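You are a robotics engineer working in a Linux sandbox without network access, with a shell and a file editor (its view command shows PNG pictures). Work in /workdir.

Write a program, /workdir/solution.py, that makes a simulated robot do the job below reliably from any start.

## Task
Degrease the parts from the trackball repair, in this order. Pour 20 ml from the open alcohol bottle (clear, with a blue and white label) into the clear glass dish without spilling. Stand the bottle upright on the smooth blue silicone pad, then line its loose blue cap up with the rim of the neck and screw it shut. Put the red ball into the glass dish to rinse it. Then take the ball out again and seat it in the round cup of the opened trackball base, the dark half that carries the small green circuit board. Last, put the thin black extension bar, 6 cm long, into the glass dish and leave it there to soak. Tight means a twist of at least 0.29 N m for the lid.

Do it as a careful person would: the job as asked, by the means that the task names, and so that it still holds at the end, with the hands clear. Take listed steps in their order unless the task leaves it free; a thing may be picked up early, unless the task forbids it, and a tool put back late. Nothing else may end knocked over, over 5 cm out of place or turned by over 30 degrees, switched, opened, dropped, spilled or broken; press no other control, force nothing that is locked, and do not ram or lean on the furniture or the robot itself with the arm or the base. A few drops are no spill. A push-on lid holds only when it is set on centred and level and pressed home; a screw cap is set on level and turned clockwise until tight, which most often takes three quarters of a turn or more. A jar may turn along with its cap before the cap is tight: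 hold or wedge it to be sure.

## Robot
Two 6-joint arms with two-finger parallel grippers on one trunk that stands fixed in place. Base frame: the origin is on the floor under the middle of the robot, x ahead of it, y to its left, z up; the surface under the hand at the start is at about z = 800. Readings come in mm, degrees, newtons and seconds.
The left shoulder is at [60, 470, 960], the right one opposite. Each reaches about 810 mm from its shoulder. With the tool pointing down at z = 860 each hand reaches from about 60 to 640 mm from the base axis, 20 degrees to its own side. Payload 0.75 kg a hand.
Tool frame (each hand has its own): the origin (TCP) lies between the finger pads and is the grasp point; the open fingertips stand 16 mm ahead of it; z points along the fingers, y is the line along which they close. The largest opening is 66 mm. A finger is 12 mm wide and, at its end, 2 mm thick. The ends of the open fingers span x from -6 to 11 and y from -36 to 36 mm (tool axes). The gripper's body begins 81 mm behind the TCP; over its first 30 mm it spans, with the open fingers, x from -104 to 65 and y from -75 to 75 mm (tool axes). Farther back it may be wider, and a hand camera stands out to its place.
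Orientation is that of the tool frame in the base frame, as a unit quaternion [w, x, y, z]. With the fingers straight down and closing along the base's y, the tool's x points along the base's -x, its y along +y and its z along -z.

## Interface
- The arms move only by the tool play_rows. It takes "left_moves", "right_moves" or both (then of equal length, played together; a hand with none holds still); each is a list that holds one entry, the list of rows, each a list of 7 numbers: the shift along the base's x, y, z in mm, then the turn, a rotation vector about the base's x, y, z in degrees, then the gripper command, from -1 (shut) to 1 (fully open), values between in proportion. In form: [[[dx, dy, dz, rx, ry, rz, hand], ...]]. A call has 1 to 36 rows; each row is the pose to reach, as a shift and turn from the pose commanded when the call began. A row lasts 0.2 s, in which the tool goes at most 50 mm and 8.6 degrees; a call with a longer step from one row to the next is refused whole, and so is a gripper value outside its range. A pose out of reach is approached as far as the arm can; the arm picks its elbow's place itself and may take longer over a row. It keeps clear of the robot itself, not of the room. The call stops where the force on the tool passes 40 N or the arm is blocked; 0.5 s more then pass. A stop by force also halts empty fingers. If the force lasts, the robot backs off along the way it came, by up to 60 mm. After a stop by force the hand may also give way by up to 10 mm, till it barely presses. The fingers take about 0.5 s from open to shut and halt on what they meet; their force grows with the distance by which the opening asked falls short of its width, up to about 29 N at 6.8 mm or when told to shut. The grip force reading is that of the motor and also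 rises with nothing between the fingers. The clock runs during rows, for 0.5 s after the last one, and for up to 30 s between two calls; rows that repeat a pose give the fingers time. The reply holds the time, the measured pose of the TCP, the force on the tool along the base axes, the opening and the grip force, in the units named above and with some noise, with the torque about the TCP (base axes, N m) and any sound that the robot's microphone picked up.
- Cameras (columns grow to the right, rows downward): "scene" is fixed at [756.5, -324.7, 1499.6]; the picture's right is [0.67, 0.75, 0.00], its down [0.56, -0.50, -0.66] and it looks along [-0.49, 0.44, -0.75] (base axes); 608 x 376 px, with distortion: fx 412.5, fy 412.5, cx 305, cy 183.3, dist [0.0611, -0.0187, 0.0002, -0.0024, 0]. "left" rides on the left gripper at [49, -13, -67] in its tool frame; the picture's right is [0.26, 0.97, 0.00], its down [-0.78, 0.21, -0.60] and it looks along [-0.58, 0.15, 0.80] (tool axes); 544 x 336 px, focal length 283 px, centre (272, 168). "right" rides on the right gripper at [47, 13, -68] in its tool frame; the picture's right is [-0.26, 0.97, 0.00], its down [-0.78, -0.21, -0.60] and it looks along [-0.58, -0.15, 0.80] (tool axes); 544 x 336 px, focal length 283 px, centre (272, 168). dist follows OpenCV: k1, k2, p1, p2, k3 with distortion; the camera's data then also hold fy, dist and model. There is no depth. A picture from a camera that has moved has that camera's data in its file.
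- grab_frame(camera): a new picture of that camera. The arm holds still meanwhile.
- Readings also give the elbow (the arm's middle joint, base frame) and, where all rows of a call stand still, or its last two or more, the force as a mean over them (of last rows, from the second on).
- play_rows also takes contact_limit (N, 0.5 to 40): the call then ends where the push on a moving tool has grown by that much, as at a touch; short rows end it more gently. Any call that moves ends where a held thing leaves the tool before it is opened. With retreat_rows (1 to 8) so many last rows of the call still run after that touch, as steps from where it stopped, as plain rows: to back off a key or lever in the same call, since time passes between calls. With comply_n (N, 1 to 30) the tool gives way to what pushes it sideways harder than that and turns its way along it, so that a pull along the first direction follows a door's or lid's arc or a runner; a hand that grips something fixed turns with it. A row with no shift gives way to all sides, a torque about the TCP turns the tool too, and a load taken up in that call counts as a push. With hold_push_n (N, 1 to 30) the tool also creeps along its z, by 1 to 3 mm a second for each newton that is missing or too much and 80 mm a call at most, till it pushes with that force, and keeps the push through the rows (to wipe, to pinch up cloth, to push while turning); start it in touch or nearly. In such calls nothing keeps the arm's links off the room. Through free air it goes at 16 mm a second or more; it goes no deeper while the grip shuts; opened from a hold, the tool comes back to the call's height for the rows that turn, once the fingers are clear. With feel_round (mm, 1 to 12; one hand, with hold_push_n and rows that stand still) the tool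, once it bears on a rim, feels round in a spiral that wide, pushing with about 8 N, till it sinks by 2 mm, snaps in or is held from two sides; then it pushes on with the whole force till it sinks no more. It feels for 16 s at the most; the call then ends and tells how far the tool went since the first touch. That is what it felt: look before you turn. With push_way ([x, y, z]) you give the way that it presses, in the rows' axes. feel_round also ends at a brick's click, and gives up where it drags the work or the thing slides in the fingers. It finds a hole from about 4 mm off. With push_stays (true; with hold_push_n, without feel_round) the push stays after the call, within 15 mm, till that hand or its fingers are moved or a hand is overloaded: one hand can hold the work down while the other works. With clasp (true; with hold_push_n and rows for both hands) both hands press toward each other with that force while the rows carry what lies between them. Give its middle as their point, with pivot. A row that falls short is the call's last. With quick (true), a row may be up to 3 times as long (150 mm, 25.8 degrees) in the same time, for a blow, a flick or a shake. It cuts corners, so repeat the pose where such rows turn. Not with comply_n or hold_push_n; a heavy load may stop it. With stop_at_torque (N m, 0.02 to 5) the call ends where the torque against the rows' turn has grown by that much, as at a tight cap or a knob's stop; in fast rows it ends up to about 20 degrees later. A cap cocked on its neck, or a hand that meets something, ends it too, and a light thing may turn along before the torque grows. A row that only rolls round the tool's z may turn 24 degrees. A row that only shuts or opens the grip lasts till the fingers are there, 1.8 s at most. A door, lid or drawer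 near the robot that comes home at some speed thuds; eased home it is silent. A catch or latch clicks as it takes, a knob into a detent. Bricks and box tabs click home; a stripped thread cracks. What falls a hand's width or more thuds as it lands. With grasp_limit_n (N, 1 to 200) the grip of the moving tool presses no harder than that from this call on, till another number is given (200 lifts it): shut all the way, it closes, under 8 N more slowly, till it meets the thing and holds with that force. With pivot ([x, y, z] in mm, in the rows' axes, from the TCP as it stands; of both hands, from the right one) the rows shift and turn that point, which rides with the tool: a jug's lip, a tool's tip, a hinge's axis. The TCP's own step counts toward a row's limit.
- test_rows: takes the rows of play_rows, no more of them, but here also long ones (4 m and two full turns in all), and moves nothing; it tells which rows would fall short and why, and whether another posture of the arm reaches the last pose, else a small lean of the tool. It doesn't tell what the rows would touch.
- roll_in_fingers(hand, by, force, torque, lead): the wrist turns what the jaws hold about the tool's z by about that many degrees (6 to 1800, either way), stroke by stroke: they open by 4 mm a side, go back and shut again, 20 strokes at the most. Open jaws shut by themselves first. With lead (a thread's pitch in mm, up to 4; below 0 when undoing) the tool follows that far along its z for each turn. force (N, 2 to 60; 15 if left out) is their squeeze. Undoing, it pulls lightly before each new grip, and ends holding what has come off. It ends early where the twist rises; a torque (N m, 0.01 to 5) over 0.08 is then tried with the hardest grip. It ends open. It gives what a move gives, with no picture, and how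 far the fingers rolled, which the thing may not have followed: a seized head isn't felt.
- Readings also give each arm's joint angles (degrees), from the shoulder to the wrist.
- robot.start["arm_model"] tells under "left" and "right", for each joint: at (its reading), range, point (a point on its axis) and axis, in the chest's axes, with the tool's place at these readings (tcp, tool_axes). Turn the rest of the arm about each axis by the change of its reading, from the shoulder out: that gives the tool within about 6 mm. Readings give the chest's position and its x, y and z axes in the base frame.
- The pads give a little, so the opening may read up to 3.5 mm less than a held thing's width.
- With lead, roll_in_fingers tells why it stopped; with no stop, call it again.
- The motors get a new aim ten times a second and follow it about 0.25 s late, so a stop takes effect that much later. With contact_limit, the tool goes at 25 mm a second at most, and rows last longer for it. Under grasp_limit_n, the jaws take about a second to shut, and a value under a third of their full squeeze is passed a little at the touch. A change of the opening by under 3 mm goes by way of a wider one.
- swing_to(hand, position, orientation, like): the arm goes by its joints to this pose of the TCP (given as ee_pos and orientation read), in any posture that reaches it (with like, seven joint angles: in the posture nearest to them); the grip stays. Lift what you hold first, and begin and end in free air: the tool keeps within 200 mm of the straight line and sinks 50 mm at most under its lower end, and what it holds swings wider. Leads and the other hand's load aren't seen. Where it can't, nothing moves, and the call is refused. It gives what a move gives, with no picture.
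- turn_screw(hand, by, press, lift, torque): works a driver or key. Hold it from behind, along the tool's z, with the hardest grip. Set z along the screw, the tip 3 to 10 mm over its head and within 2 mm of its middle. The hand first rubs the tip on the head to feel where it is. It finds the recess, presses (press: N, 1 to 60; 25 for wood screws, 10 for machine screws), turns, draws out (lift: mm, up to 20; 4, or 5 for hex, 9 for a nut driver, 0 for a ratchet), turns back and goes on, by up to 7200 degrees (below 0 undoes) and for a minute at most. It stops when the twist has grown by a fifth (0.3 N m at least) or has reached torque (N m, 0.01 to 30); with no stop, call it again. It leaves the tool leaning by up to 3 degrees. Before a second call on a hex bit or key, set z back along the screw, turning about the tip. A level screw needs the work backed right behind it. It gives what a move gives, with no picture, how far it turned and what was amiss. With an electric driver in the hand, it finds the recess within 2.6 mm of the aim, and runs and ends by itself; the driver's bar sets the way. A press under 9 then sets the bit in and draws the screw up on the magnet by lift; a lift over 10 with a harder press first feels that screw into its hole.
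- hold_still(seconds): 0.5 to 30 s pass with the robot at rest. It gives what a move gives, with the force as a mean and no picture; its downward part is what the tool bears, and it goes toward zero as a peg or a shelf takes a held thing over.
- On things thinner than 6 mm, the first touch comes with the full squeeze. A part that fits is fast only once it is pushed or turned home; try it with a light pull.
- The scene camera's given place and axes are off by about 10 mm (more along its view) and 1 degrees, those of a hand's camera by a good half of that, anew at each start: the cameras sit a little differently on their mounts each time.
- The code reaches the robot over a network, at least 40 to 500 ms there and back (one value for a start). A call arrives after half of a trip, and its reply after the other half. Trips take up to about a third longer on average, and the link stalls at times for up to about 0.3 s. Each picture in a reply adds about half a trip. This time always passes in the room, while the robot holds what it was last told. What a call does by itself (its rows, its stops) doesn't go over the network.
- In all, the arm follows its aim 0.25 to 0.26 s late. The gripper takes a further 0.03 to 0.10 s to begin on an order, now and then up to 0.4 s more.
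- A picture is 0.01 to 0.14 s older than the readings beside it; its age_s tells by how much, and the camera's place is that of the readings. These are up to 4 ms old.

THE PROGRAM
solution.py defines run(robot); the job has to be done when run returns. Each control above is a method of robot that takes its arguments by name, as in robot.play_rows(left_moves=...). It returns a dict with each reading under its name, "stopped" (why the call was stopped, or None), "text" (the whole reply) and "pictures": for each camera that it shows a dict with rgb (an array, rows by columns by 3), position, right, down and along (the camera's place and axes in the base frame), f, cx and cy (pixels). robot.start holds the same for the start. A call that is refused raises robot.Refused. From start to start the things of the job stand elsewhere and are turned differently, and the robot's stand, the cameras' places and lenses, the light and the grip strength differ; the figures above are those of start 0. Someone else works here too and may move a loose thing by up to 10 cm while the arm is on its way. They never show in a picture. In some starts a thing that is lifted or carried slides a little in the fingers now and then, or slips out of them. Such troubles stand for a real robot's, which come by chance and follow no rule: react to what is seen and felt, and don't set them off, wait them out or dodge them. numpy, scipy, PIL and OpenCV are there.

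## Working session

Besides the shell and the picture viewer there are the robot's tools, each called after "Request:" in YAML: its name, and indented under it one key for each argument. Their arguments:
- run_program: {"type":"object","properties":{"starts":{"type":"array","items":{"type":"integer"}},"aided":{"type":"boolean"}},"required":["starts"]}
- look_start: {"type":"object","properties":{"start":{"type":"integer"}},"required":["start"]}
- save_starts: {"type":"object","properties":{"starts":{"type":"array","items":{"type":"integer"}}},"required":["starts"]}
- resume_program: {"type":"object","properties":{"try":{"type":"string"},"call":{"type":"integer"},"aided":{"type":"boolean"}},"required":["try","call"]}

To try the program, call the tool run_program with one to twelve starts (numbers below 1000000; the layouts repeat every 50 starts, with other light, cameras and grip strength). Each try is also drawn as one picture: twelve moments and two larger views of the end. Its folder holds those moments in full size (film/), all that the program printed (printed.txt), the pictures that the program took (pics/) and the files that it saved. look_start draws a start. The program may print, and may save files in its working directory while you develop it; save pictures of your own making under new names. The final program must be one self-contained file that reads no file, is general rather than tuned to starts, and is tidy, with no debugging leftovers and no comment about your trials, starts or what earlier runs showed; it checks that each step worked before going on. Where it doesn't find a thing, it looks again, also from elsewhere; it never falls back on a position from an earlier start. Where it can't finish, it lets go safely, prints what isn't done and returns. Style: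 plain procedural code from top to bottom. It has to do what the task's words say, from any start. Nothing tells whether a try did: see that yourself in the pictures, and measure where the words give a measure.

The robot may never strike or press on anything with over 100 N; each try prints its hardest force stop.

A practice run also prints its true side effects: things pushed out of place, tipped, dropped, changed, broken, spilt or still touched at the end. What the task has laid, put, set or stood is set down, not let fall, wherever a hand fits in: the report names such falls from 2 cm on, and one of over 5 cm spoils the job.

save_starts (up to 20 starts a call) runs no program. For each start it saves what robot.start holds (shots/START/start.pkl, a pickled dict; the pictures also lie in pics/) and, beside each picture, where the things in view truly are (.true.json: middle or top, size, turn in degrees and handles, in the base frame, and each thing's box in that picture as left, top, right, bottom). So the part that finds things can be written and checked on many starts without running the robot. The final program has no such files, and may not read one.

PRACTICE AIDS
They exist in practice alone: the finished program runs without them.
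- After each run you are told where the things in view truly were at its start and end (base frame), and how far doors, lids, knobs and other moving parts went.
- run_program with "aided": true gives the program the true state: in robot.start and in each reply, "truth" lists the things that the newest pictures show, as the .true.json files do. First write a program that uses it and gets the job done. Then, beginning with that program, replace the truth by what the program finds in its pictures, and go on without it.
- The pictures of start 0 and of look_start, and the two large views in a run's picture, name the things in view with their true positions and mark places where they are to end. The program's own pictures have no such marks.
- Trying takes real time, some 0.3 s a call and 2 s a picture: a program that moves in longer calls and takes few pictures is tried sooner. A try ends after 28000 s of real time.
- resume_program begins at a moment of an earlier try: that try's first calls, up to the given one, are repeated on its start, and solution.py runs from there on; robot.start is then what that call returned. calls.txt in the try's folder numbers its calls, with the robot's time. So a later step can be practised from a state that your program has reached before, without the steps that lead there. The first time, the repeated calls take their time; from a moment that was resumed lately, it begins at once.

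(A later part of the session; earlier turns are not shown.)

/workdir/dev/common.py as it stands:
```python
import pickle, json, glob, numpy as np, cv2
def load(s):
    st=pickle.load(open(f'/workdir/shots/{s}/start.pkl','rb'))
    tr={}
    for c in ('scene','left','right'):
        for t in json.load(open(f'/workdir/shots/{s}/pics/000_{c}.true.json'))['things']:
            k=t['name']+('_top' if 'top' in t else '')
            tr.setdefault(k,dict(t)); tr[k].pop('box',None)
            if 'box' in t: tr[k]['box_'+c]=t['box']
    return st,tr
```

View /workdir/view/g0.png

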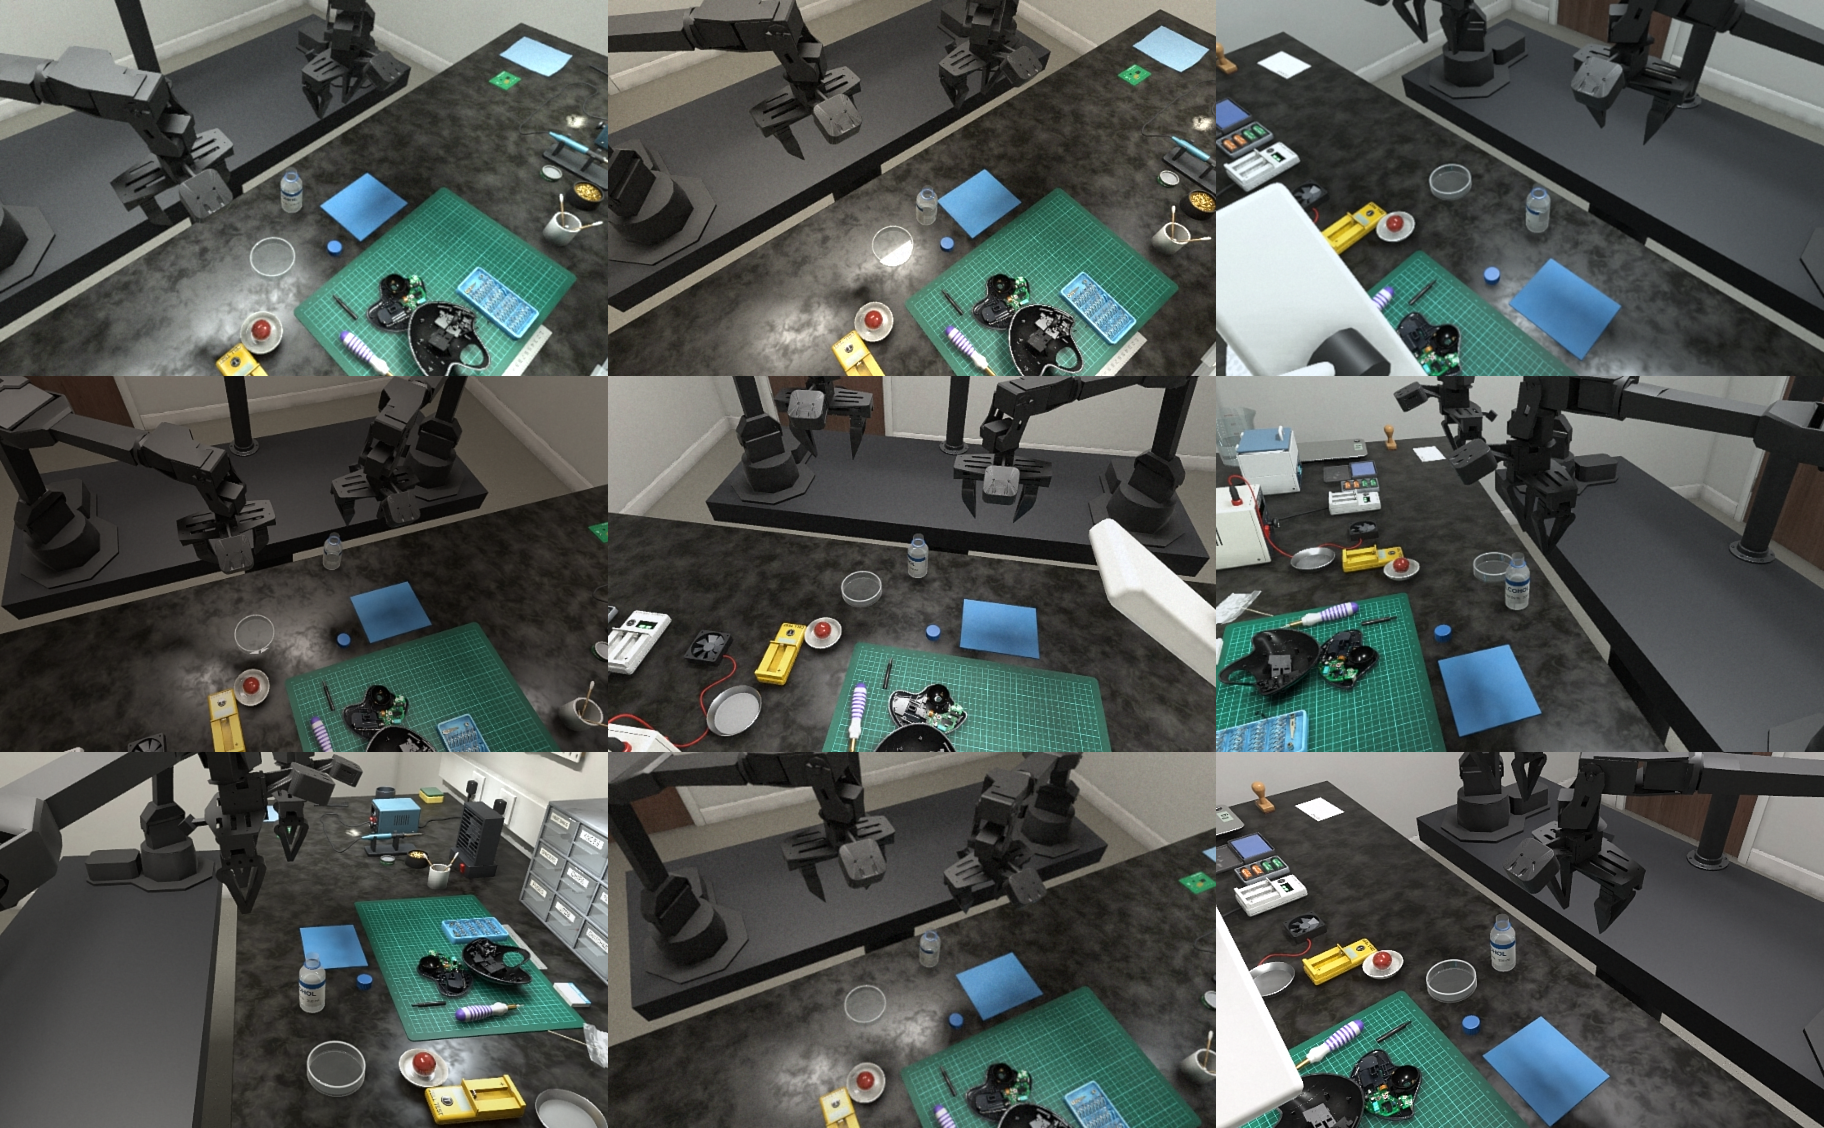

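```bash
cd /workdir; cat > solution.py <<'EOF'
import numpy as np, time, pickle, sys, os
from scipy.spatial.transform import Rotation as Rot
def run(robot):
    print([a for a in dir(robot) if not a.startswith('_')])
    print(robot.start.get('truth'))
    t=time.time()
    r=robot.play_rows(left_moves=[[[0,0,10*i,0,0,0,1] for i in range(1,4)]])
    print(time.time()-t)
    for k,v in r.items():
        if k=='pictures': print(k,{c:list(p) for c,p in v.items()})
        else: print(k,repr(v)[:1500])
    t=time.time()
    r=robot.grab_frame(camera='left')
    print(time.time()-t)
    for k,v in r.items():
        if k=='pictures': print(k,{c:list(p) for c,p in v.items()})
        else: print(k,repr(v)[:600])
    r=robot.test_rows(left_moves=[[[100*i,0,-100,0,0,0,1] for i in range(1,5)]])
    print(r)
    r=robot.hold_still(seconds=0.5)
    print(r['text'])
EOF
```

```text
(no output)
```

Request:
run_program:
  starts: [0]
  aided: true

```text
start 0: the program ran to its end; ended at 3 s after 4 calls; force stops 0; side effects: none; picture: runs/003_start0/film.png
truly, at the start (base frame, mm): alcohol bottle middle [317.0, 31.0, 854.0], turned 1.0 degrees; glass dish middle [400.0, -87.0, 811.0], turned -70.0 degrees; blue silicone pad top [420.0, 150.0, 803.0], turned -90.0 degrees; red trackball ball middle [500.0, -190.0, 824.0], turned -90.0 degrees; trackball's ball cup top [591.0, 45.0, 807.0], turned -90.0 degrees; black extension bar middle [558.0, -50.0, 807.0], turned -90.0 degrees; blue silicone pad middle [420.0, 150.0, 801.0], turned -90.0 degrees; small white dish middle [500.0, -190.0, 810.0], turned -90.0 degrees; battery test button middle [512.0, -250.0, 819.0], slid to -0.0 (shut 0.0, open 2.0); lid middle [460.0, 20.0, 808.0], turned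 -90.0 degrees; battery tester middle [550.0, -250.0, 816.0], turned -90.0 degrees; cooling fan rotor middle [560.0, -390.0, 810.0], turned to -0.0 degrees (shut 0.0, open 360.0); small cooling fan middle [560.0, -390.0, 809.0], turned -90.0 degrees; grey and purple screwdriver middle [645.0, -84.0, 814.0], turned 97.0 degrees; trackball base middle [614.0, 29.0, 814.0], turned -90.0 degrees; steel screw dish middle [665.0, -285.0, 809.0], turned -90.0 degrees
truly, at the end (base frame, mm): alcohol bottle middle [317.0, 31.0, 854.0], turned 1.0 degrees; glass dish middle [400.0, -87.0, 811.0], turned -70.0 degrees; blue silicone pad top [420.0, 150.0, 803.0], turned -90.0 degrees; red trackball ball middle [500.0, -190.0, 824.0], turned -90.0 degrees; trackball's ball cup top [591.0, 45.0, 807.0], turned -90.0 degrees; black extension bar middle [558.0, -50.0, 807.0], turned -90.0 degrees; small white dish middle [500.0, -190.0, 810.0], turned -90.0 degrees; battery test button middle [512.0, -250.0, 819.0], slid to -0.0 (shut 0.0, open 2.0); blue silicone pad middle [420.0, 150.0, 801.0], turned -90.0 degrees; battery tester middle [550.0, -250.0, 816.0], turned -90.0 degrees; lid middle [460.0, 20.0, 808.0], turned -90.0 degrees; cooling fan rotor middle [560.0, -390.0, 810.0], turned to -0.0 degrees (shut 0.0, open 360.0); small cooling fan middle [560.0, -390.0, 809.0], turned -90.0 degrees; grey and purple screwdriver middle [645.0, -84.0, 814.0], turned 97.0 degrees; steel screw dish middle [665.0, -285.0, 809.0], turned -90.0 degrees; cooling fan lead middle [694.0, -331.0, 860.0]
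truly, parts that move: battery test button slides from 0 (shut) to 2 (open) mm: -0 at the start, -0 to -0 on the way, -0 at the end; cooling fan rotor turns from 0 (shut) to 360 (open) degrees: -0 at the start, -0 to -0 on the way, -0 at the end
': [558.0, -50.0, 807.0], 'size': [9.0, 7.0, 60.0], 'yaw': -90.0, 'tilt': 90, 'foot_top_z': [803.0, 810.0]}, {'name': 'small white dish', 'centre': [500.0, -190.0, 810.0], 'size': [70.0, 68.0, 19.0], 'yaw': -90.0, 'tilt': 0, 'foot_top_z': [800.0, 819.0]}, {'name': 'battery test button', 'centre': [512.0, -250.0, 819.0], 'handles': [[512.0, -250.0, 821.0]], 'moves': 'slides', 'axis': [0.0, 0.0, -1.0], 'now': -0.0, 'shut_open': [0.0, 2.0]}, {'name': 'blue silicone pad', 'centre': [420.0, 150.0, 801.0], 'size': [150.0, 120.0, 3.0], 'yaw': -90.0, 'tilt': 0, 'foot_top_z': [800.0, 803.0]}, {'name': 'battery tester', 'centre': [550.0, -250.0, 816.0], 'size': [50.0, 120.0, 32.0], 'yaw': -90.0, 'tilt': 0, 'foot_top_z': [800.0, 832.0]}, {'name': 'lid', 'centre': [460.0, 20.0, 808.0], 'size': [28.0, 28.0, 16.0], 'yaw': -90.0, 'tilt': 0, 'foot_top_z': [800.0, 816.0]}, {'name': 'cooling fan rotor', 'centre': [560.0, -390.0, 810.0], 'moves': 'turns', 'axis': [0.0, 0.0, 1.0], 'pivot': [560.0, -390.0, 810.0], 'now': -0.0, 'shut_open': [0.0, 360.0]}, {'name': 'small cooling fan', 'centre': [560.0, -390.0, 809.0], 'size': [60.0, 60.0, 18.0], 'yaw': -90.0, 'tilt': 0, 'foot_top_z': [800.0, 818.0]}, {'name': 'grey and purple screwdriver', 'centre': [645.0, -84.0, 814.0], 'size': [23.0, 23.0, 110.0], 'yaw': 97.0, 'tilt': 91, 'foot_top_z': [801.0, 826.0]}, {'name': 'steel screw dish', 'centre': [665.0, -285.0, 809.0], 'size': [84.0, 82.0, 17.0], 'yaw': -90.0, 'tilt': 0, 'foot_top_z': [800.0, 817.0]}, {'name': 'cooling fan lead', 'centre': [694.0, -331.0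, 860.0], 'corners': [[776.0, -336.0, 976.0], [776.0, -336.0, 976.0], [575.0, -339.0, 802.0], [570.0, -359.0, 804.0]], 'top_z': 987.0}], 'pictures': {}}
time_s: 3.3
left_ee_pos: [329.2, 132.0, 1056.7]
left_orientation: [-0.004, 0.0, 1.0, 0.005]
left_wrist_force: [-7.6, 8.7, -6.4]
left_mean force: [-8.21, 9.36, -7.75]
left_wrist_torque: [-0.14, -0.27, 0.04]
left_finger_gap: 65.9
left_finger_force: 0.1
left_joint angles: [51.4, 15.1, 0.0, 70.7, 0.1, 95.1, 51.4]
left_elbow: [144.9, 363.9, 1234.0]
right_ee_pos: [367.6, -199.7, 1028.6]
right_orientation: [-0.004, 0.0, 1.0, -0.004]
right_wrist_force: [-1.4, 0.3, -1.4]
right_mean force: [-1.95, -0.99, -1.91]
right_wrist_torque: [0.13, -0.24, -0.04]
right_finger_gap: 65.9
right_finger_force: 0.1
right_joint angles: [41.3, 10.3, 0.0, 82.8, 0.0, 87.6, 41.2]
right_elbow: [143.8, -396.1, 1244.9]
chest position: [0.0, 0.2, 959.9]
chest axes: [[1.0, 0.0, 0.0], [0.0, 1.0, 0.0], [0.0, 0.0, 1.0]]
```

```bash
cd /workdir; ls -R runs/003_start0; cut -c1-500 runs/003_start0/printed.txt | head -70; cat runs/003_start0/calls.txt
```

```text
runs/003_start0:
calls.txt
film
film.png
pics
printed.txt
solution.py

runs/003_start0/film:
00_0s.png
01_0s.png
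02_0s.png
03_0s.png
04_0s.png
05_0s.png
06_3s.png
07_3s.png
08_3s.png
09_3s.png
10_3s.png
11_3s.png

runs/003_start0/pics:
000_left.json
000_left.png
000_right.json
000_right.png
000_scene.json
000_scene.png
002_left.json
002_left.png
['Refused', 'start']
[{'name': 'alcohol bottle', 'centre': [317.0, 31.0, 854.0], 'size': [44.0, 44.0, 108.0], 'yaw': 1.0, 'tilt': 0, 'foot_top_z': [800.0, 908.0]}, {'name': 'glass dish', 'centre': [400.0, -87.0, 811.0], 'size': [86.0, 86.0, 22.0], 'yaw': -70.0, 'tilt': 0, 'foot_top_z': [800.0, 822.0]}, {'name': 'blue silicone pad', 'top': [420.0, 150.0, 803.0], 'size': [140.0, 110.0], 'yaw': -90.0}, {'name': 'red trackball ball', 'centre': [500.0, -190.0, 824.0], 'size': [34.0, 34.0, 34.0], 'yaw': -90.0, 'tilt': 0, 
1.9335317611694336
stopped None
text "time_s: 1.3\nleft_ee_pos: [328.9, 132.2, 1055.7]\nleft_orientation: [-0.005, 0.0, 1.0, 0.005]\nleft_wrist_force: [-8.9, 9.6, -7.8]\nleft_wrist_torque: [-0.16, -0.25, 0.03]\nleft_finger_gap: 65.9\nleft_finger_force: 0.1\nleft_joint angles: [51.5, 15.1, 0.0, 70.8, 0.1, 95.0, 51.4]\nleft_elbow: [144.1, 364.1, 1234.0]\nright_ee_pos: [367.6, -199.7, 1028.5]\nright_orientation: [-0.004, 0.0, 1.0, -0.004]\nright_wrist_force: [-2.8, -1.2, -2.6]\nright_wrist_torque: [0.2, -0.32, -0.03]\nright_finge
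time_s 1.3
left_ee_pos [328.9, 132.2, 1055.7]
left_orientation [-0.005, 0.0, 1.0, 0.005]
left_wrist_force [-8.9, 9.6, -7.8]
left_wrist_torque [-0.16, -0.25, 0.03]
left_finger_gap 65.9
left_finger_force 0.1
left_joint angles [51.5, 15.1, 0.0, 70.8, 0.1, 95.0, 51.4]
left_elbow [144.1, 364.1, 1234.0]
right_ee_pos [367.6, -199.7, 1028.5]
right_orientation [-0.004, 0.0, 1.0, -0.004]
right_wrist_force [-2.8, -1.2, -2.6]
right_wrist_torque [0.2, -0.32, -0.03]
right_finger_gap 65.9
right_finger_force 0.0
right_joint angles [41.3, 10.3, 0.0, 82.8, 0.0, 87.6, 41.2]
right_elbow [143.8, -396.1, 1244.9]
left joints allow a turn about the tool's z of [220.0, -120.0]
chest position [0.0, 0.2, 959.9]
chest axes [[1.0, 0.0, 0.0], [0.0, 1.0, 0.0], [0.0, 0.0, 1.0]]
truth [{'name': 'alcohol bottle', 'centre': [317.0, 31.0, 854.0], 'size': [44.0, 44.0, 108.0], 'yaw': 1.0, 'tilt': 0, 'foot_top_z': [800.0, 908.0]}, {'name': 'glass dish', 'centre': [400.0, -87.0, 811.0], 'size': [86.0, 86.0, 22.0], 'yaw': -70.0, 'tilt': 0, 'foot_top_z': [800.0, 822.0]}, {'name': 'blue silicone pad', 'top': [420.0, 150.0, 803.0], 'size': [140.0, 110.0], 'yaw': -90.0}, {'name': 'red trackball ball', 'centre': [500.0, -190.0, 824.0], 'size': [34.0, 34.0, 34.0], 'yaw': -90.0, 'tilt
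pictures {}
1.3608107566833496
stopped None
text 'taken'
taken ''
truth [{'name': 'alcohol bottle', 'centre': [317.0, 31.0, 854.0], 'size': [44.0, 44.0, 108.0], 'yaw': 1.0, 'tilt': 0, 'foot_top_z': [800.0, 908.0]}, {'name': 'glass dish', 'centre': [400.0, -87.0, 811.0], 'size': [86.0, 86.0, 22.0], 'yaw': -70.0, 'tilt': 0, 'foot_top_z': [800.0, 822.0]}, {'name': 'blue silicone pad', 'top': [420.0, 150.0, 803.0], 'size': [140.0, 110.0], 'yaw': -90.0}, {'name': 'red trackball ball', 'centre': [500.0, -190.0, 824.0], 'size': [34.0, 34.0, 34.0], 'yaw': -90.0, 'tilt
pictures {'left': ['position', 'right', 'down', 'along', 'f', 'cx', 'cy', 'age_s', 'rgb']}
{'stopped': None, 'text': 'left hand would fall short: row 2, 3, 4 (row 2: the arm is stretched; short by 6.0 mm and 0.0 degrees; no clear posture reaches the last pose from here)', 'left hand would fall short': 'row 2, 3, 4 (row 2: the arm is stretched; short by 6.0 mm and 0.0 degrees; no clear posture reaches the last pose from here)', 'truth': [{'name': 'alcohol bottle', 'centre': [317.0, 31.0, 854.0], 'size': [44.0, 44.0, 108.0], 'yaw': 1.0, 'tilt': 0, 'foot_top_z': [800.0, 908.0]}, {'name':
time_s: 3.3
left_ee_pos: [329.2, 132.0, 1056.7]
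left_orientation: [-0.004, 0.0, 1.0, 0.005]
left_wrist_force: [-7.6, 8.7, -6.4]
left_mean force: [-8.21, 9.36, -7.75]
left_wrist_torque: [-0.14, -0.27, 0.04]
left_finger_gap: 65.9
left_finger_force: 0.1
left_joint angles: [51.4, 15.1, 0.0, 70.7, 0.1, 95.1, 51.4]
left_elbow: [144.9, 363.9, 1234.0]
right_ee_pos: [367.6, -199.7, 1028.6]
right_orientation: [-0.004, 0.0, 1.0, -0.004]
right_wrist_force: [-1.4, 0.3, -1.4]
right_mean force: [-1.95, -0.99, -1.91]
right_wrist_torque: [0.13, -0.24, -0.04]
right_finger_gap: 65.9
right_finger_force: 0.1
right_joint angles: [41.3, 10.3, 0.0, 82.8, 0.0, 87.6, 41.2]
right_elbow: [143.8, -396.1, 1244.9]
chest position: [0.0, 0.2, 959.9]
chest axes: [[1.0, 0.0, 0.0], [0.0, 1.0, 0.0], [0.0, 0.0, 1.0]]
1 1.3 s play_rows
2 1.6 s grab_frame
3 2.0 s test_rows
4 3.3 s hold_still
```

View /workdir/runs/003_start0/film.png

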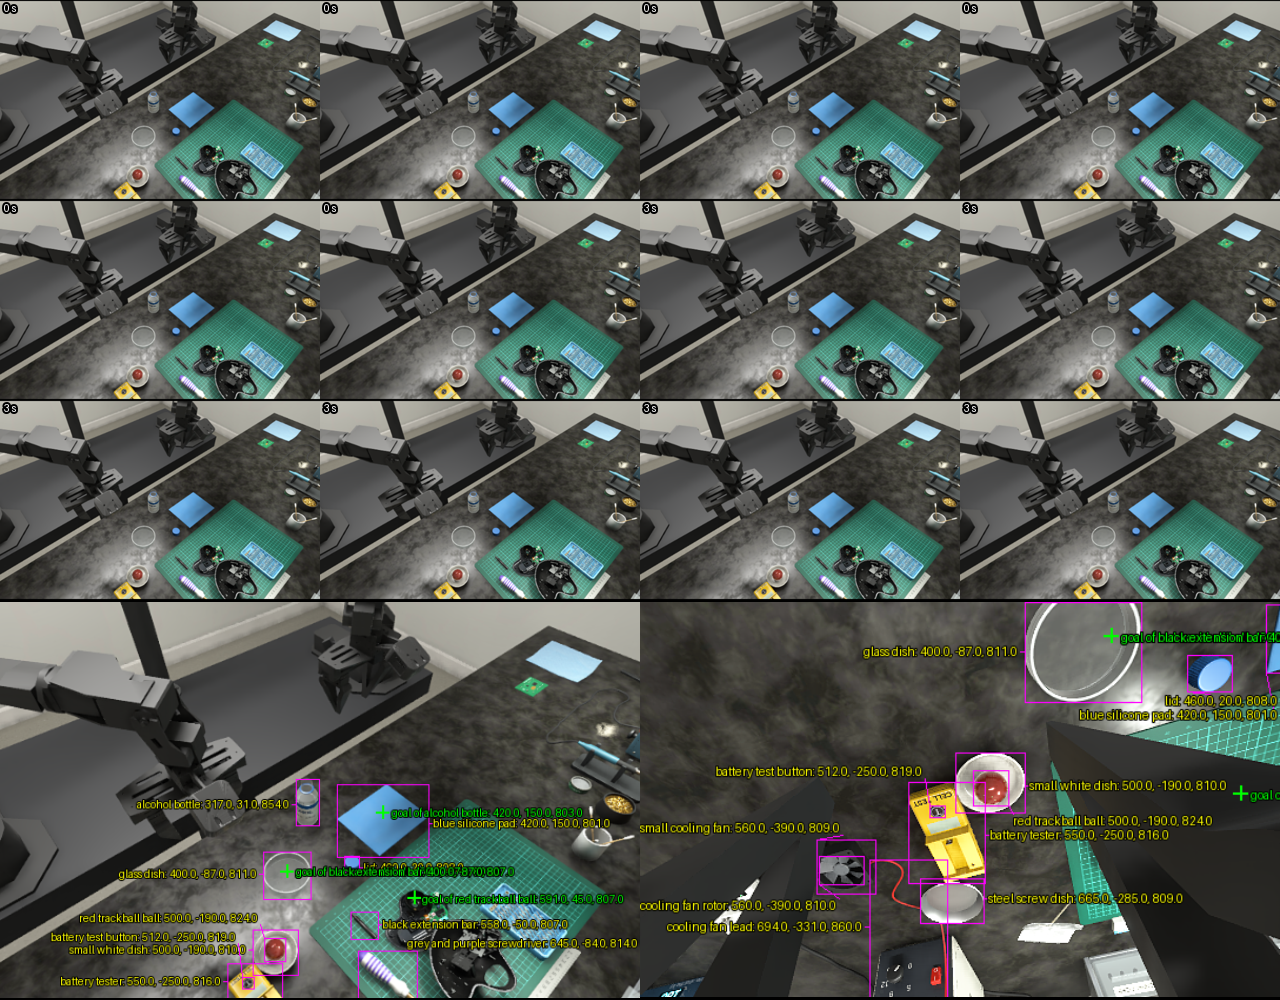

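```bash
cd /workdir/dev; cat >> common.py <<'EOF'
def camR(p): return np.array([p['right'],p['down'],p['along']],float).T
def proj(p,X):
    X=np.atleast_2d(np.asarray(X,float)); c=(X-np.asarray(p['position']))@camR(p)
    x=c[:,0]/c[:,2];y=c[:,1]/c[:,2]
    if 'dist' in p:
        k1,k2,p1,p2,k3=p['dist'];r2=x*x+y*y;g=1+k1*r2+k2*r2*r2+k3*r2**3
        x,y=x*g+2*p1*x*y+p2*(r2+2*x*x),y*g+p1*(r2+2*y*y)+2*p2*x*y
    return np.c_[p['f']*x+p['cx'],p.get('fy',p['f'])*y+p['cy']]
def circ(c,r,n=40):
    a=np.linspace(0,2*np.pi,n); return np.c_[c[0]+r*np.cos(a),c[1]+r*np.sin(a),np.full(n,c[2])]
def draw(im,uv,col=(255,255,0),s=1,closed=False):
    cv2.polylines(im,[np.round((np.clip(uv,-3000,3000)*s)*16).astype(np.int32)],closed,col,1,cv2.LINE_AA,4)
def grid(ims,n,name,s=1):
    ims=list(ims)
    h=max(i.shape[0] for i in ims);w=max(i.shape[1] for i in ims)
    ims=[np.pad(i,((0,h-i.shape[0]),(0,w-i.shape[1]),(0,0))) for i in ims]
    while len(ims)%n: ims.append(np.zeros_like(ims[0]))
    g=np.vstack([np.hstack(ims[i:i+n]) for i in range(0,len(ims),n)])
    if s!=1: g=cv2.resize(g,None,fx=s,fy=s,interpolation=cv2.INTER_CUBIC if s>1 else cv2.INTER_AREA)
    cv2.imwrite('/workdir/view/'+name+'.png',g[...,::-1])
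EOF
python3 -c "
from common import *
ims=[]
for s in range(6):
    st,tr=load(s)
    for c in ('right','left'):
        p=st['pictures'][c]; im=p['rgb'].copy()
        pc=np.array(tr['blue silicone pad_top']['top'])
        draw(im,proj(p,pc+np.array([[60,75,0],[60,-75,0],[-60,-75,0],[-60,75,0]])),closed=True)
        draw(im,proj(p,circ(np.array(tr['glass dish']['centre'])+[0,0,11],43)))
        draw(im,proj(p,circ(np.array(tr['lid']['centre'])+[0,0,8],14)))
        draw(im,proj(p,circ(np.array(tr['red trackball ball']['centre']),17)))
        ims.append(im)
grid(ims,3,'a')
from scipy.spatial.transform import Rotation as Rot
for s in range(6):
    st,tr=load(s)
    for c in ('right','left'):
        p=st['pictures'][c]; q=st[c+'_orientation']; R=Rot.from_quat(q,scalar_first=True).as_matrix()
        print(s,c,(R.T@(p['position']-st[c+'_ee_pos'])).round(1),(R.T@camR(p)).T.round(3).tolist())
"
```

```text
0 right [ 47.5  12.2 -68.6] [[-0.255, 0.967, 0.0], [-0.778, -0.205, -0.594], [-0.574, -0.152, 0.804]]
0 left [ 49.7 -12.6 -66.8] [[0.256, 0.967, -0.002], [-0.777, 0.205, -0.595], [-0.575, 0.154, 0.804]]
1 right [ 47.3  13.1 -68.5] [[-0.257, 0.966, -0.001], [-0.775, -0.207, -0.597], [-0.577, -0.153, 0.802]]
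1 left [ 46.9 -12.8 -67.9] [[0.256, 0.967, -0.001], [-0.776, 0.205, -0.596], [-0.576, 0.154, 0.803]]
2 right [ 47.1  12.  -68.2] [[-0.255, 0.967, -0.0], [-0.776, -0.204, -0.597], [-0.577, -0.152, 0.802]]
2 left [ 48.  -13.1 -68.3] [[0.258, 0.966, 0.002], [-0.776, 0.208, -0.596], [-0.576, 0.153, 0.803]]
3 right [ 47.6  12.9 -68.8] [[-0.256, 0.967, 0.0], [-0.776, -0.205, -0.596], [-0.576, -0.153, 0.803]]
3 left [ 46.6 -12.3 -67.8] [[0.256, 0.967, -0.0], [-0.776, 0.206, -0.596], [-0.576, 0.153, 0.803]]
4 right [ 47.   12.5 -68.3] [[-0.255, 0.967, 0.003], [-0.776, -0.203, -0.597], [-0.577, -0.154, 0.802]]
4 left [ 47.7 -13.3 -68. ] [[0.255, 0.967, 0.001], [-0.776, 0.205, -0.597], [-0.577, 0.152, 0.803]]
5 right [ 46.8  12.7 -68.3] [[-0.257, 0.966, -0.001], [-0.775, -0.207, -0.597], [-0.577, -0.153, 0.802]]
5 left [ 47.3 -13.1 -67.9] [[0.255, 0.967, 0.0], [-0.777, 0.205, -0.596], [-0.576, 0.152, 0.803]]
```

View /workdir/view/a.png

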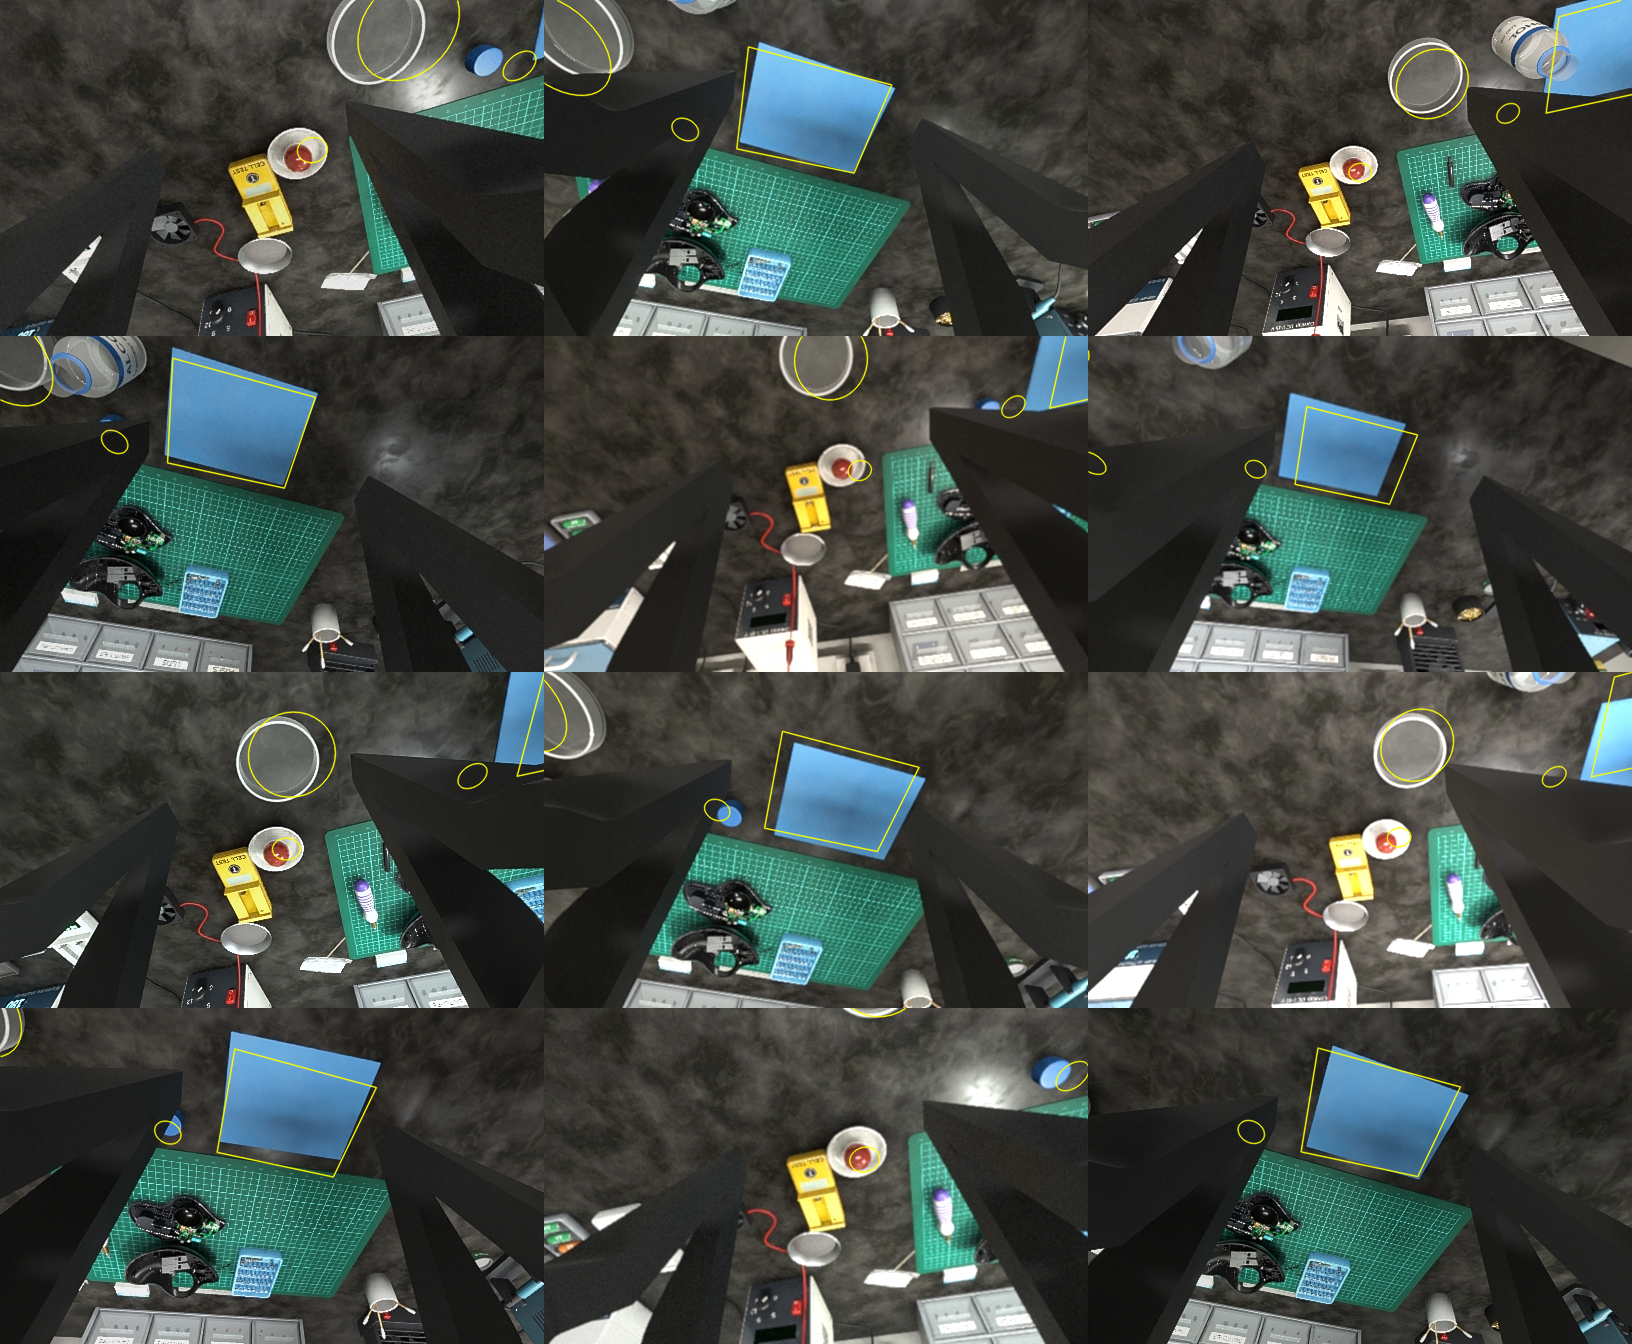

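```bash
cd /workdir/dev; cat > lib0.py <<'EOF'
import numpy as np, time, pickle, cv2
from scipy.spatial.transform import Rotation as Rot
SH={'left':np.array([60.,470,960]),'right':np.array([60.,-470,960])}
S={}
LOG=[]
def init(robot):
    S['robot']=robot;S['r']=robot.start;S['grip']={'left':1,'right':1}
    LOG.append(('start',robot.start))
def pose(side):
    r=S['r'];return np.array(r[side+'_ee_pos'],float),Rot.from_quat(r[side+'_orientation'],scalar_first=True).as_matrix()
def rv(v): return Rot.from_rotvec(np.array(v,float),degrees=True).as_matrix()
DOWN=np.diag([-1.,1,-1])
def ori(yaw,lean=0,roll=0):
    return rv([0,0,yaw])@rv([0,-lean,0])@DOWN@rv([0,0,roll])
def az(side,p): return np.degrees(np.arctan2(p[1]-SH[side][1],p[0]-SH[side][0]))
def call(name,**kw):
    r=getattr(S['robot'],name)(**kw)
    if 'time_s' in r: S['r']=r
    LOG.append((name,kw,{k:v for k,v in r.items() if k!='pictures'}))
    if r['stopped']: print('STOP',name,r['stopped'])
    extra={k:v for k,v in r.items() if not (k.startswith(('left_','right_','chest')) or 'joints allow' in k or k in('stopped','text','truth','pictures','time_s','taken'))}
    if extra: print('EXTRA',extra)
    return r
def move(side,p=None,R=None,grip=None,v=35,w=7,hold=0,**kw):
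    p0,R0=pose(side)
    d=np.zeros(3) if p is None else np.array(p,float)-p0
    a=np.zeros(3) if R is None else Rot.from_matrix(R@R0.T).as_rotvec(degrees=True)
    if grip is not None: S['grip'][side]=grip
    n=int(np.clip(np.ceil(max(np.linalg.norm(d)/v,np.linalg.norm(a)/w)),1,36-hold))
    rows=[[*map(float,d*i/n),*map(float,a*i/n),S['grip'][side]] for i in range(1,n+1)]
    rows+=[rows[-1]]*hold
    return call('play_rows',**{side+'_moves':[rows]},**kw)
def err(side,p,R):
    p0,R0=pose(side);return (p0-p).round(1),Rot.from_matrix(R0@R.T).as_rotvec(degrees=True).round(1)
def snap(cam,tag=''):
    r=S['robot'].grab_frame(camera=cam)
    p=dict(r['pictures'][cam]);p['cam']=cam;p['tag']=tag;p['truth']=r.get('truth')
    p['read']={k:v for k,v in S['r'].items() if k not in('pictures','truth','text')}
    LOG.append(('pic',p));return p
def thing(name,r=None):
    for t in (r or S['r'])['truth']:
        if t['name']==name and 'centre' in t: return t
def run(robot):
    init(robot)
    try: exp(robot)
    finally: pickle.dump(LOG,open('log.pkl','wb'))
EOF
cat > e1.py <<'EOF'
def exp(robot):
    for side,sg in (('left',1),('right',-1)):
        oth='right' if side=='left' else 'left'
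        po=np.array([300,-sg*380,1080]);move(oth,po,ori(az(oth,po)))
        snap(side)
        L=[((330,100,1100),0,-10,0),((400,60,1050),-40,0,0),((420,150,980),-80,0,0),((480,120,950),-30,25,0),((540,60,930),None,40,0),((560,40,960),None,50,0),
           ((400,150,950),0,0,0),((400,150,950),40,0,0),((400,150,950),90,0,0),((400,150,950),0,0,0),((400,150,950),-70,0,0),((400,150,950),-140,0,0),
           ((300,200,980),None,30,0),((300,200,980),None,-25,0),((350,100,1000),None,-30,0),((350,100,1000),None,20,60),((350,100,1000),None,20,-60),
           ((400,0,1000),-10,30,0),((400,0,1000),-90,30,0),((380,-80,980),None,35,0),((330,100,1100),0,-10,0)]
        for p,yaw,lean,roll in L:
            p=np.array(p)*[1,sg,1]
            R=ori(az(side,p) if yaw is None else sg*yaw,lean,sg*roll)
            move(side,p,R)
            e1=err(side,p,R)
            move(side,p,R)
            print(side,p,e1,err(side,p,R),S['r'][side+'_joint angles'],S['r'][side+'_wrist_force'])
            snap(side)
        for g in (0,-0.6,-1,1):
            move(side,grip=g);print(g,S['r'][side+'_finger_gap'],S['r'][side+'_finger_force']);snap(side,'grip')
        snap('scene')
EOF
cat lib0.py e1.py > ../solution.py
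```

```text
(no output)
```

Request:
run_program:
  starts: [0,3]
  aided: true

```text
start 0: the program ran to its end; ended at 187 s after 148 calls; force stops 0; side effects: none; picture: runs/004_start0/film.png
truly, at the start (base frame, mm): alcohol bottle middle [317.0, 31.0, 854.0], turned 1.0 degrees; glass dish middle [400.0, -87.0, 811.0], turned -70.0 degrees; blue silicone pad top [420.0, 150.0, 803.0], turned -90.0 degrees; red trackball ball middle [500.0, -190.0, 824.0], turned -90.0 degrees; trackball's ball cup top [591.0, 45.0, 807.0], turned -90.0 degrees; black extension bar middle [558.0, -50.0, 807.0], turned -90.0 degrees; blue silicone pad middle [420.0, 150.0, 801.0], turned -90.0 degrees; small white dish middle [500.0, -190.0, 810.0], turned -90.0 degrees; battery test button middle [512.0, -250.0, 819.0], slid to -0.0 (shut 0.0, open 2.0); lid middle [460.0, 20.0, 808.0], turned -90.0 degrees; battery tester middle [550.0, -250.0, 816.0], turned -90.0 degrees; cooling fan rotor middle [560.0, -390.0, 810.0], turned to -0.0 degrees (shut 0.0, open 360.0); small cooling fan middle [560.0, -390.0, 809.0], turned -90.0 degrees; grey and purple screwdriver middle [645.0, -84.0, 814.0], turned 97.0 degrees; trackball base middle [614.0, 29.0, 814.0], turned -90.0 degrees; steel screw dish middle [665.0, -285.0, 809.0], turned -90.0 degrees
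truly, at the end (base frame, mm): alcohol bottle middle [317.0, 31.0, 854.0], turned 1.0 degrees; glass dish middle [400.0, -87.0, 811.0], turned -70.0 degrees; blue silicone pad top [420.0, 150.0, 803.0], turned -90.0 degrees; red trackball ball middle [500.0, -190.0, 824.0], turned -90.0 degrees; trackball's ball cup top [591.0, 45.0, 807.0], turned -90.0 degrees; black extension bar middle [558.0, -50.0, 807.0], turned -90.0 degrees; lid middle [460.0, 20.0, 808.0], turned -90.0 degrees; small white dish middle [500.0, -190.0, 810.0], turned -90.0 degrees; battery test button middle [512.0, -250.0, 819.0], slid to -0.0 (shut 0.0, open 2.0); blue silicone pad middle [420.0, 150.0, 801.0], turned -90.0 degrees; battery tester middle [550.0, -250.0, 816.0], turned -90.0 degrees; grey and purple screwdriver middle [645.0, -84.0, 814.0], turned 97.0 degrees; trackball base middle [614.0, 29.0, 814.0], turned -90.0 degrees
truly, parts that move: battery test button slides from 0 (shut) to 2 (open) mm: -0 at the start, -0 to -0 on the way, -0 at the end; cooling fan rotor turns from 0 (shut) to 360 (open) degrees: -0 at the start, -0 to -0 on the way, -0 at the end; crocodile clip jaw turns from 0 (shut) to 24 (open) degrees: -0 at the start, -0 to -0 on the way, -0 at the end; scroll wheel turns from 0 (shut) to 360 (open) degrees: 0 at the start, 0 to 0 on the way, 0 at the end; button board screw turns from 0 (shut) to 360 (open) degrees: 360 at the start, 360 to 360 on the way, 360 at the end; battery tester contact slides from 0 (shut) to 3 (open) mm: -0 at the start, -0 to -0 on the way, -0 at the end
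9]
right [ 400 -150  950] (array([-1.6,  0.1, -5.7]), array([ 0.2,  1.4, -0.4])) (array([-0.2, -1.8, -5.2]), array([-0.5,  0.9, -0. ])) [43.0, 24.0, 0.0, 78.6, 0.3, 78.5, -27.1] [-3.6, -4.1, -6.7]
right [ 400 -150  950] (array([-0.9,  0.9,  3.2]), array([ 0.8,  2.2, -0. ])) (array([ 2.3,  0.2, -2.3]), array([0.1, 0.3, 0.1])) [42.9, 23.9, 0.0, 78.2, 0.3, 78.1, -97.3] [13.8, 11.6, 1.9]
right [ 300 -200  980] (array([0.6, 0.2, 5.2]), array([-3. ,  0.1, -1. ])) (array([-1.2,  1.5,  1.3]), array([-0.2, -0.1,  0.1])) [48.9, -14.4, 0.0, 126.0, -0.8, 38.5, 0.8] [8.1, 11.0, 1.4]
right [ 300 -200  980] (array([-1.6, -1.8,  5.7]), array([ 1.4, -1.3, -0.1])) (array([ 0.4, -0.1, -0.1]), array([-0.3,  0.5, -0.1])) [48.2, 19.1, 0.0, 83.2, 0.2, 103.3, -0.1] [-10.1, -10.1, -3.2]
EXTRA {'right hand out of reach, approached as far as the arm can': 'row 4 (row 4: joint 5 at its end (1 is at the shoulder); short by 23.0 mm and 1.0 degrees)'}
EXTRA {'right hand out of reach, approached as far as the arm can': 'row 1 (row 1: joint 5 at its end (1 is at the shoulder); short by 20.0 mm and 1.0 degrees)'}
right [ 350 -100 1000] (array([ -7.4, -19.4,  -4.9]), array([ 0.8, -0.4, -0.8])) (array([ -7. , -18.8,  -4.4]), array([ 0.7, -0.4, -0.8])) [51.1, 43.7, 0.0, 39.8, 0.1, 125.7, 0.0] [-16.7, -22.4, -7.7]
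right [ 350 -100 1000] (array([ -0.5,   2.1, -14.6]), array([-1.4,  1.8,  0.2])) (array([-0.3,  0.8, -0.7]), array([0.2, 0.1, 0.2])) [51.9, 9.4, 0.0, 92.0, 0.4, 58.5, -60.4] [9.3, 13.9, 3.0]
right [ 350 -100 1000] (array([-0.6, -3.5, 14.1]), array([-3.2, -0.5, -0.7])) (array([-0.9,  1.9,  0.7]), array([-0.1,  0.3, -0.1])) [52.1, 9.7, 0.0, 91.3, 0.0, 59.3, 60.4] [2.6, 3.6, 6.1]
right [ 400    0 1000] (array([ 1.6, -1.9, -4. ]), array([0.5, 0.9, 0. ])) (array([ 0. ,  0.9, -0.2]), array([-0.2, -0.2,  0.3])) [62.0, 33.2, 0.0, 57.8, -24.6, 71.1, 56.0] [-10.3, -20.7, -4.5]
right [ 400    0 1000] (array([-2. , -1.1,  0.6]), array([-0. ,  1. , -0.1])) (array([-0.5, -0.7,  0.1]), array([-0. ,  0.7,  0. ])) [47.3, 30.5, 0.0, 62.3, 22.2, 66.3, -48.0] [-13.0, -15.0, -3.0]
right [380  80 980] (array([ 1.4, -1.1, -1.6]), array([-0.9, -0.7,  0.1])) (array([ 0.1,  1.9, -1. ]), array([ 0.2, -0.2, -0. ])) [60.0, 35.9, 0.0, 59.1, -0.3, 49.9, 0.3] [-1.8, -4.3, 2.0]
right [ 330 -100 1100] (array([  4.1,   6.7, -11.9]), array([-2.4,  0.2,  0.4])) (array([0.3, 0.7, 3.3]), array([ 0.2,  0.1, -0.1])) [50.4, 29.6, 0.0, 39.2, 9.0, 117.2, 54.2] [18.3, 20.8, 12.5]
0 33.1 0.0
-0.6 12.9 0.0
-1 0.0 22.3
1 65.9 0.1

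start 3: the program ran to its end; ended at 196 s after 148 calls; force stops 0; side effects: none; picture: runs/004_start3/film.png
truly, at the start (base frame, mm): alcohol bottle middle [254.0, 117.0, 854.0], turned -110.0 degrees; glass dish middle [391.0, -109.0, 811.0], turned 12.0 degrees; blue silicone pad top [420.0, 200.0, 803.0], turned -90.0 degrees; red trackball ball middle [500.0, -140.0, 824.0], turned -90.0 degrees; trackball's ball cup top [591.0, 95.0, 807.0], turned -90.0 degrees; black extension bar middle [558.0, 0.0, 807.0], turned -90.0 degrees; blue silicone pad middle [420.0, 200.0, 801.0], turned -90.0 degrees; lid middle [460.0, 70.0, 808.0], turned -90.0 degrees; small white dish middle [500.0, -140.0, 810.0], turned -90.0 degrees; battery test button middle [512.0, -200.0, 819.0], slid to -0.0 (shut 0.0, open 2.0); battery tester middle [550.0, -200.0, 816.0], turned -90.0 degrees; grey and purple screwdriver middle [645.0, -34.0, 814.0], turned 97.0 degrees; trackball base middle [614.0, 79.0, 814.0], turned -90.0 degrees; cooling fan rotor middle [560.0, -340.0, 810.0], turned to -0.0 degrees (shut 0.0, open 360.0); small cooling fan middle [560.0, -340.0, 809.0], turned -90.0 degrees; green grid mat middle [651.0, 149.0, 801.0], turned -90.0 degrees
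truly, at the end (base frame, mm): alcohol bottle middle [254.0, 117.0, 854.0], turned -110.0 degrees; glass dish middle [391.0, -109.0, 811.0], turned 12.0 degrees; blue silicone pad top [420.0, 200.0, 803.0], turned -90.0 degrees; red trackball ball middle [500.0, -140.0, 824.0], turned -90.0 degrees; trackball's ball cup top [591.0, 95.0, 807.0], turned -90.0 degrees; black extension bar middle [558.0, 0.0, 807.0], turned -90.0 degrees; small white dish middle [500.0, -140.0, 810.0], turned -90.0 degrees; battery test button middle [512.0, -200.0, 819.0], slid to -0.0 (shut 0.0, open 2.0); lid middle [460.0, 70.0, 808.0], turned -90.0 degrees; blue silicone pad middle [420.0, 200.0, 801.0], turned -90.0 degrees; battery tester middle [550.0, -200.0, 816.0], turned -90.0 degrees; grey and purple screwdriver middle [645.0, -34.0, 814.0], turned 97.0 degrees; cooling fan rotor middle [560.0, -340.0, 810.0], turned to -0.0 degrees (shut 0.0, open 360.0); small cooling fan middle [560.0, -340.0, 809.0], turned -90.0 degrees; trackball base middle [614.0, 79.0, 814.0], turned -90.0 degrees
truly, parts that move: battery test button slides from 0 (shut) to 2 (open) mm: -0 at the start, -0 to -0 on the way, -0 at the end; cooling fan rotor turns from 0 (shut) to 360 (open) degrees: -0 at the start, -0 to -0 on the way, -0 at the end; scroll wheel turns from 0 (shut) to 360 (open) degrees: 0 at the start, 0 to 0 on the way, 0 at the end; crocodile clip jaw turns from 0 (shut) to 24 (open) degrees: -0 at the start, -0 to -0 on the way, -0 at the end; red tactile button slides from 0 (shut) to 0 (open) mm: -0 at the start, -0 to -0 on the way, -0 at the end; battery tester contact slides from 0 (shut) to 3 (open) mm: -0 at the start, -0 to -0 on the way, -0 at the end
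.0]
right [ 400 -150  950] (array([-0.6, -0.5, -4.1]), array([0.1, 0.8, 0.2])) (array([-0.7, -1.5, -4.2]), array([-0.2,  0.9,  0.3])) [43.0, 23.7, 0.0, 78.9, 0.4, 78.2, -27.4] [-7.1, -7.2, -5.3]
right [ 400 -150  950] (array([-0.3,  1.7,  3.4]), array([ 0.7,  1.2, -0.2])) (array([ 2.4, -0.3, -0.3]), array([0.1, 0.3, 0.2])) [42.9, 23.7, 0.0, 78.1, 0.2, 78.3, -97.3] [8.2, 6.3, 2.5]
right [ 300 -200  980] (array([-0.8,  1. , -0.9]), array([-2.6,  0.7, -0.7])) (array([-0.6,  1.9, -0.5]), array([-0.1, -0. , -0.1])) [48.8, -14.1, 0.0, 126.2, -0.6, 38.0, 0.9] [8.0, 11.2, 1.3]
right [ 300 -200  980] (array([-0.8, -1.8,  7. ]), array([ 1.4, -1.5, -0. ])) (array([-0.1, -1. , -0.3]), array([-0.1,  0. , -0.1])) [48.2, 18.7, 0.0, 83.8, 0.1, 102.7, 0.0] [-10.9, -13.1, -4.4]
EXTRA {'right hand out of reach, approached as far as the arm can': 'row 4 (row 4: joint 5 at its end (1 is at the shoulder); short by 22.0 mm and 1.0 degrees)'}
EXTRA {'right hand out of reach, approached as far as the arm can': 'row 1 (row 1: joint 5 at its end (1 is at the shoulder); short by 20.0 mm and 1.0 degrees)'}
right [ 350 -100 1000] (array([ -8.5, -18.7,  -5.6]), array([ 0.8, -0.6, -0.7])) (array([ -8.3, -17.5,  -5.5]), array([ 0.8, -0.6, -0.7])) [51.3, 43.7, 0.0, 40.0, 0.1, 125.5, 0.1] [-17.7, -23.3, -6.3]
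right [ 350 -100 1000] (array([  0.1,   2.5, -14. ]), array([-2. ,  1.4,  0.4])) (array([ 0. ,  0.6, -0.7]), array([0.2, 0.1, 0.3])) [51.8, 9.4, 0.0, 91.9, 0.3, 58.5, -60.6] [11.6, 14.3, 2.6]
right [ 350 -100 1000] (array([-2.1, -3.5, 13.6]), array([-2.9, -0.7, -0.3])) (array([1.2, 1.5, 5.9]), array([-0.1,  0.2, -1.1])) [52.1, 9.6, 0.0, 90.4, -0.4, 60.1, 61.3] [-0.5, 1.4, 6.8]
right [ 400    0 1000] (array([-0.5, -3. , -8.3]), array([-0.1,  0.8,  0.3])) (array([ 0.9,  1.2, -0.4]), array([-0. , -0. ,  0.2])) [61.8, 33.3, 0.0, 57.7, -24.4, 71.0, 55.9] [-9.7, -20.7, -6.6]
right [ 400    0 1000] (array([-2.1,  0.5,  1. ]), array([ 0.3,  1. , -0.1])) (array([-0.7,  0. ,  0.5]), array([0.1, 0.6, 0.1])) [47.3, 30.5, 0.0, 62.3, 22.3, 66.2, -48.0] [-11.3, -10.9, -1.0]
right [380  80 980] (array([ 2.7, -3.4, -2.6]), array([-1.3, -0.5,  0.5])) (array([ 1.9,  1.2, -0.3]), array([-0.1, -0.5, -0.1])) [59.9, 36.0, 0.0, 58.8, -0.7, 50.1, 0.4] [-0.4, -2.1, 2.2]
right [ 330 -100 1100] (array([  1.3,   7.1, -10.5]), array([-2.1,  0.4, -0.4])) (array([-0.3,  0.7, -0.8]), array([-0.1,  0.1, -0.2])) [50.6, 29.3, 0.0, 40.5, 8.6, 116.5, 54.3] [19.0, 24.5, 13.7]
0 33.0 0.0
-0.6 13.0 0.1
-1 0.0 21.2
1 66.0 0.1
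```

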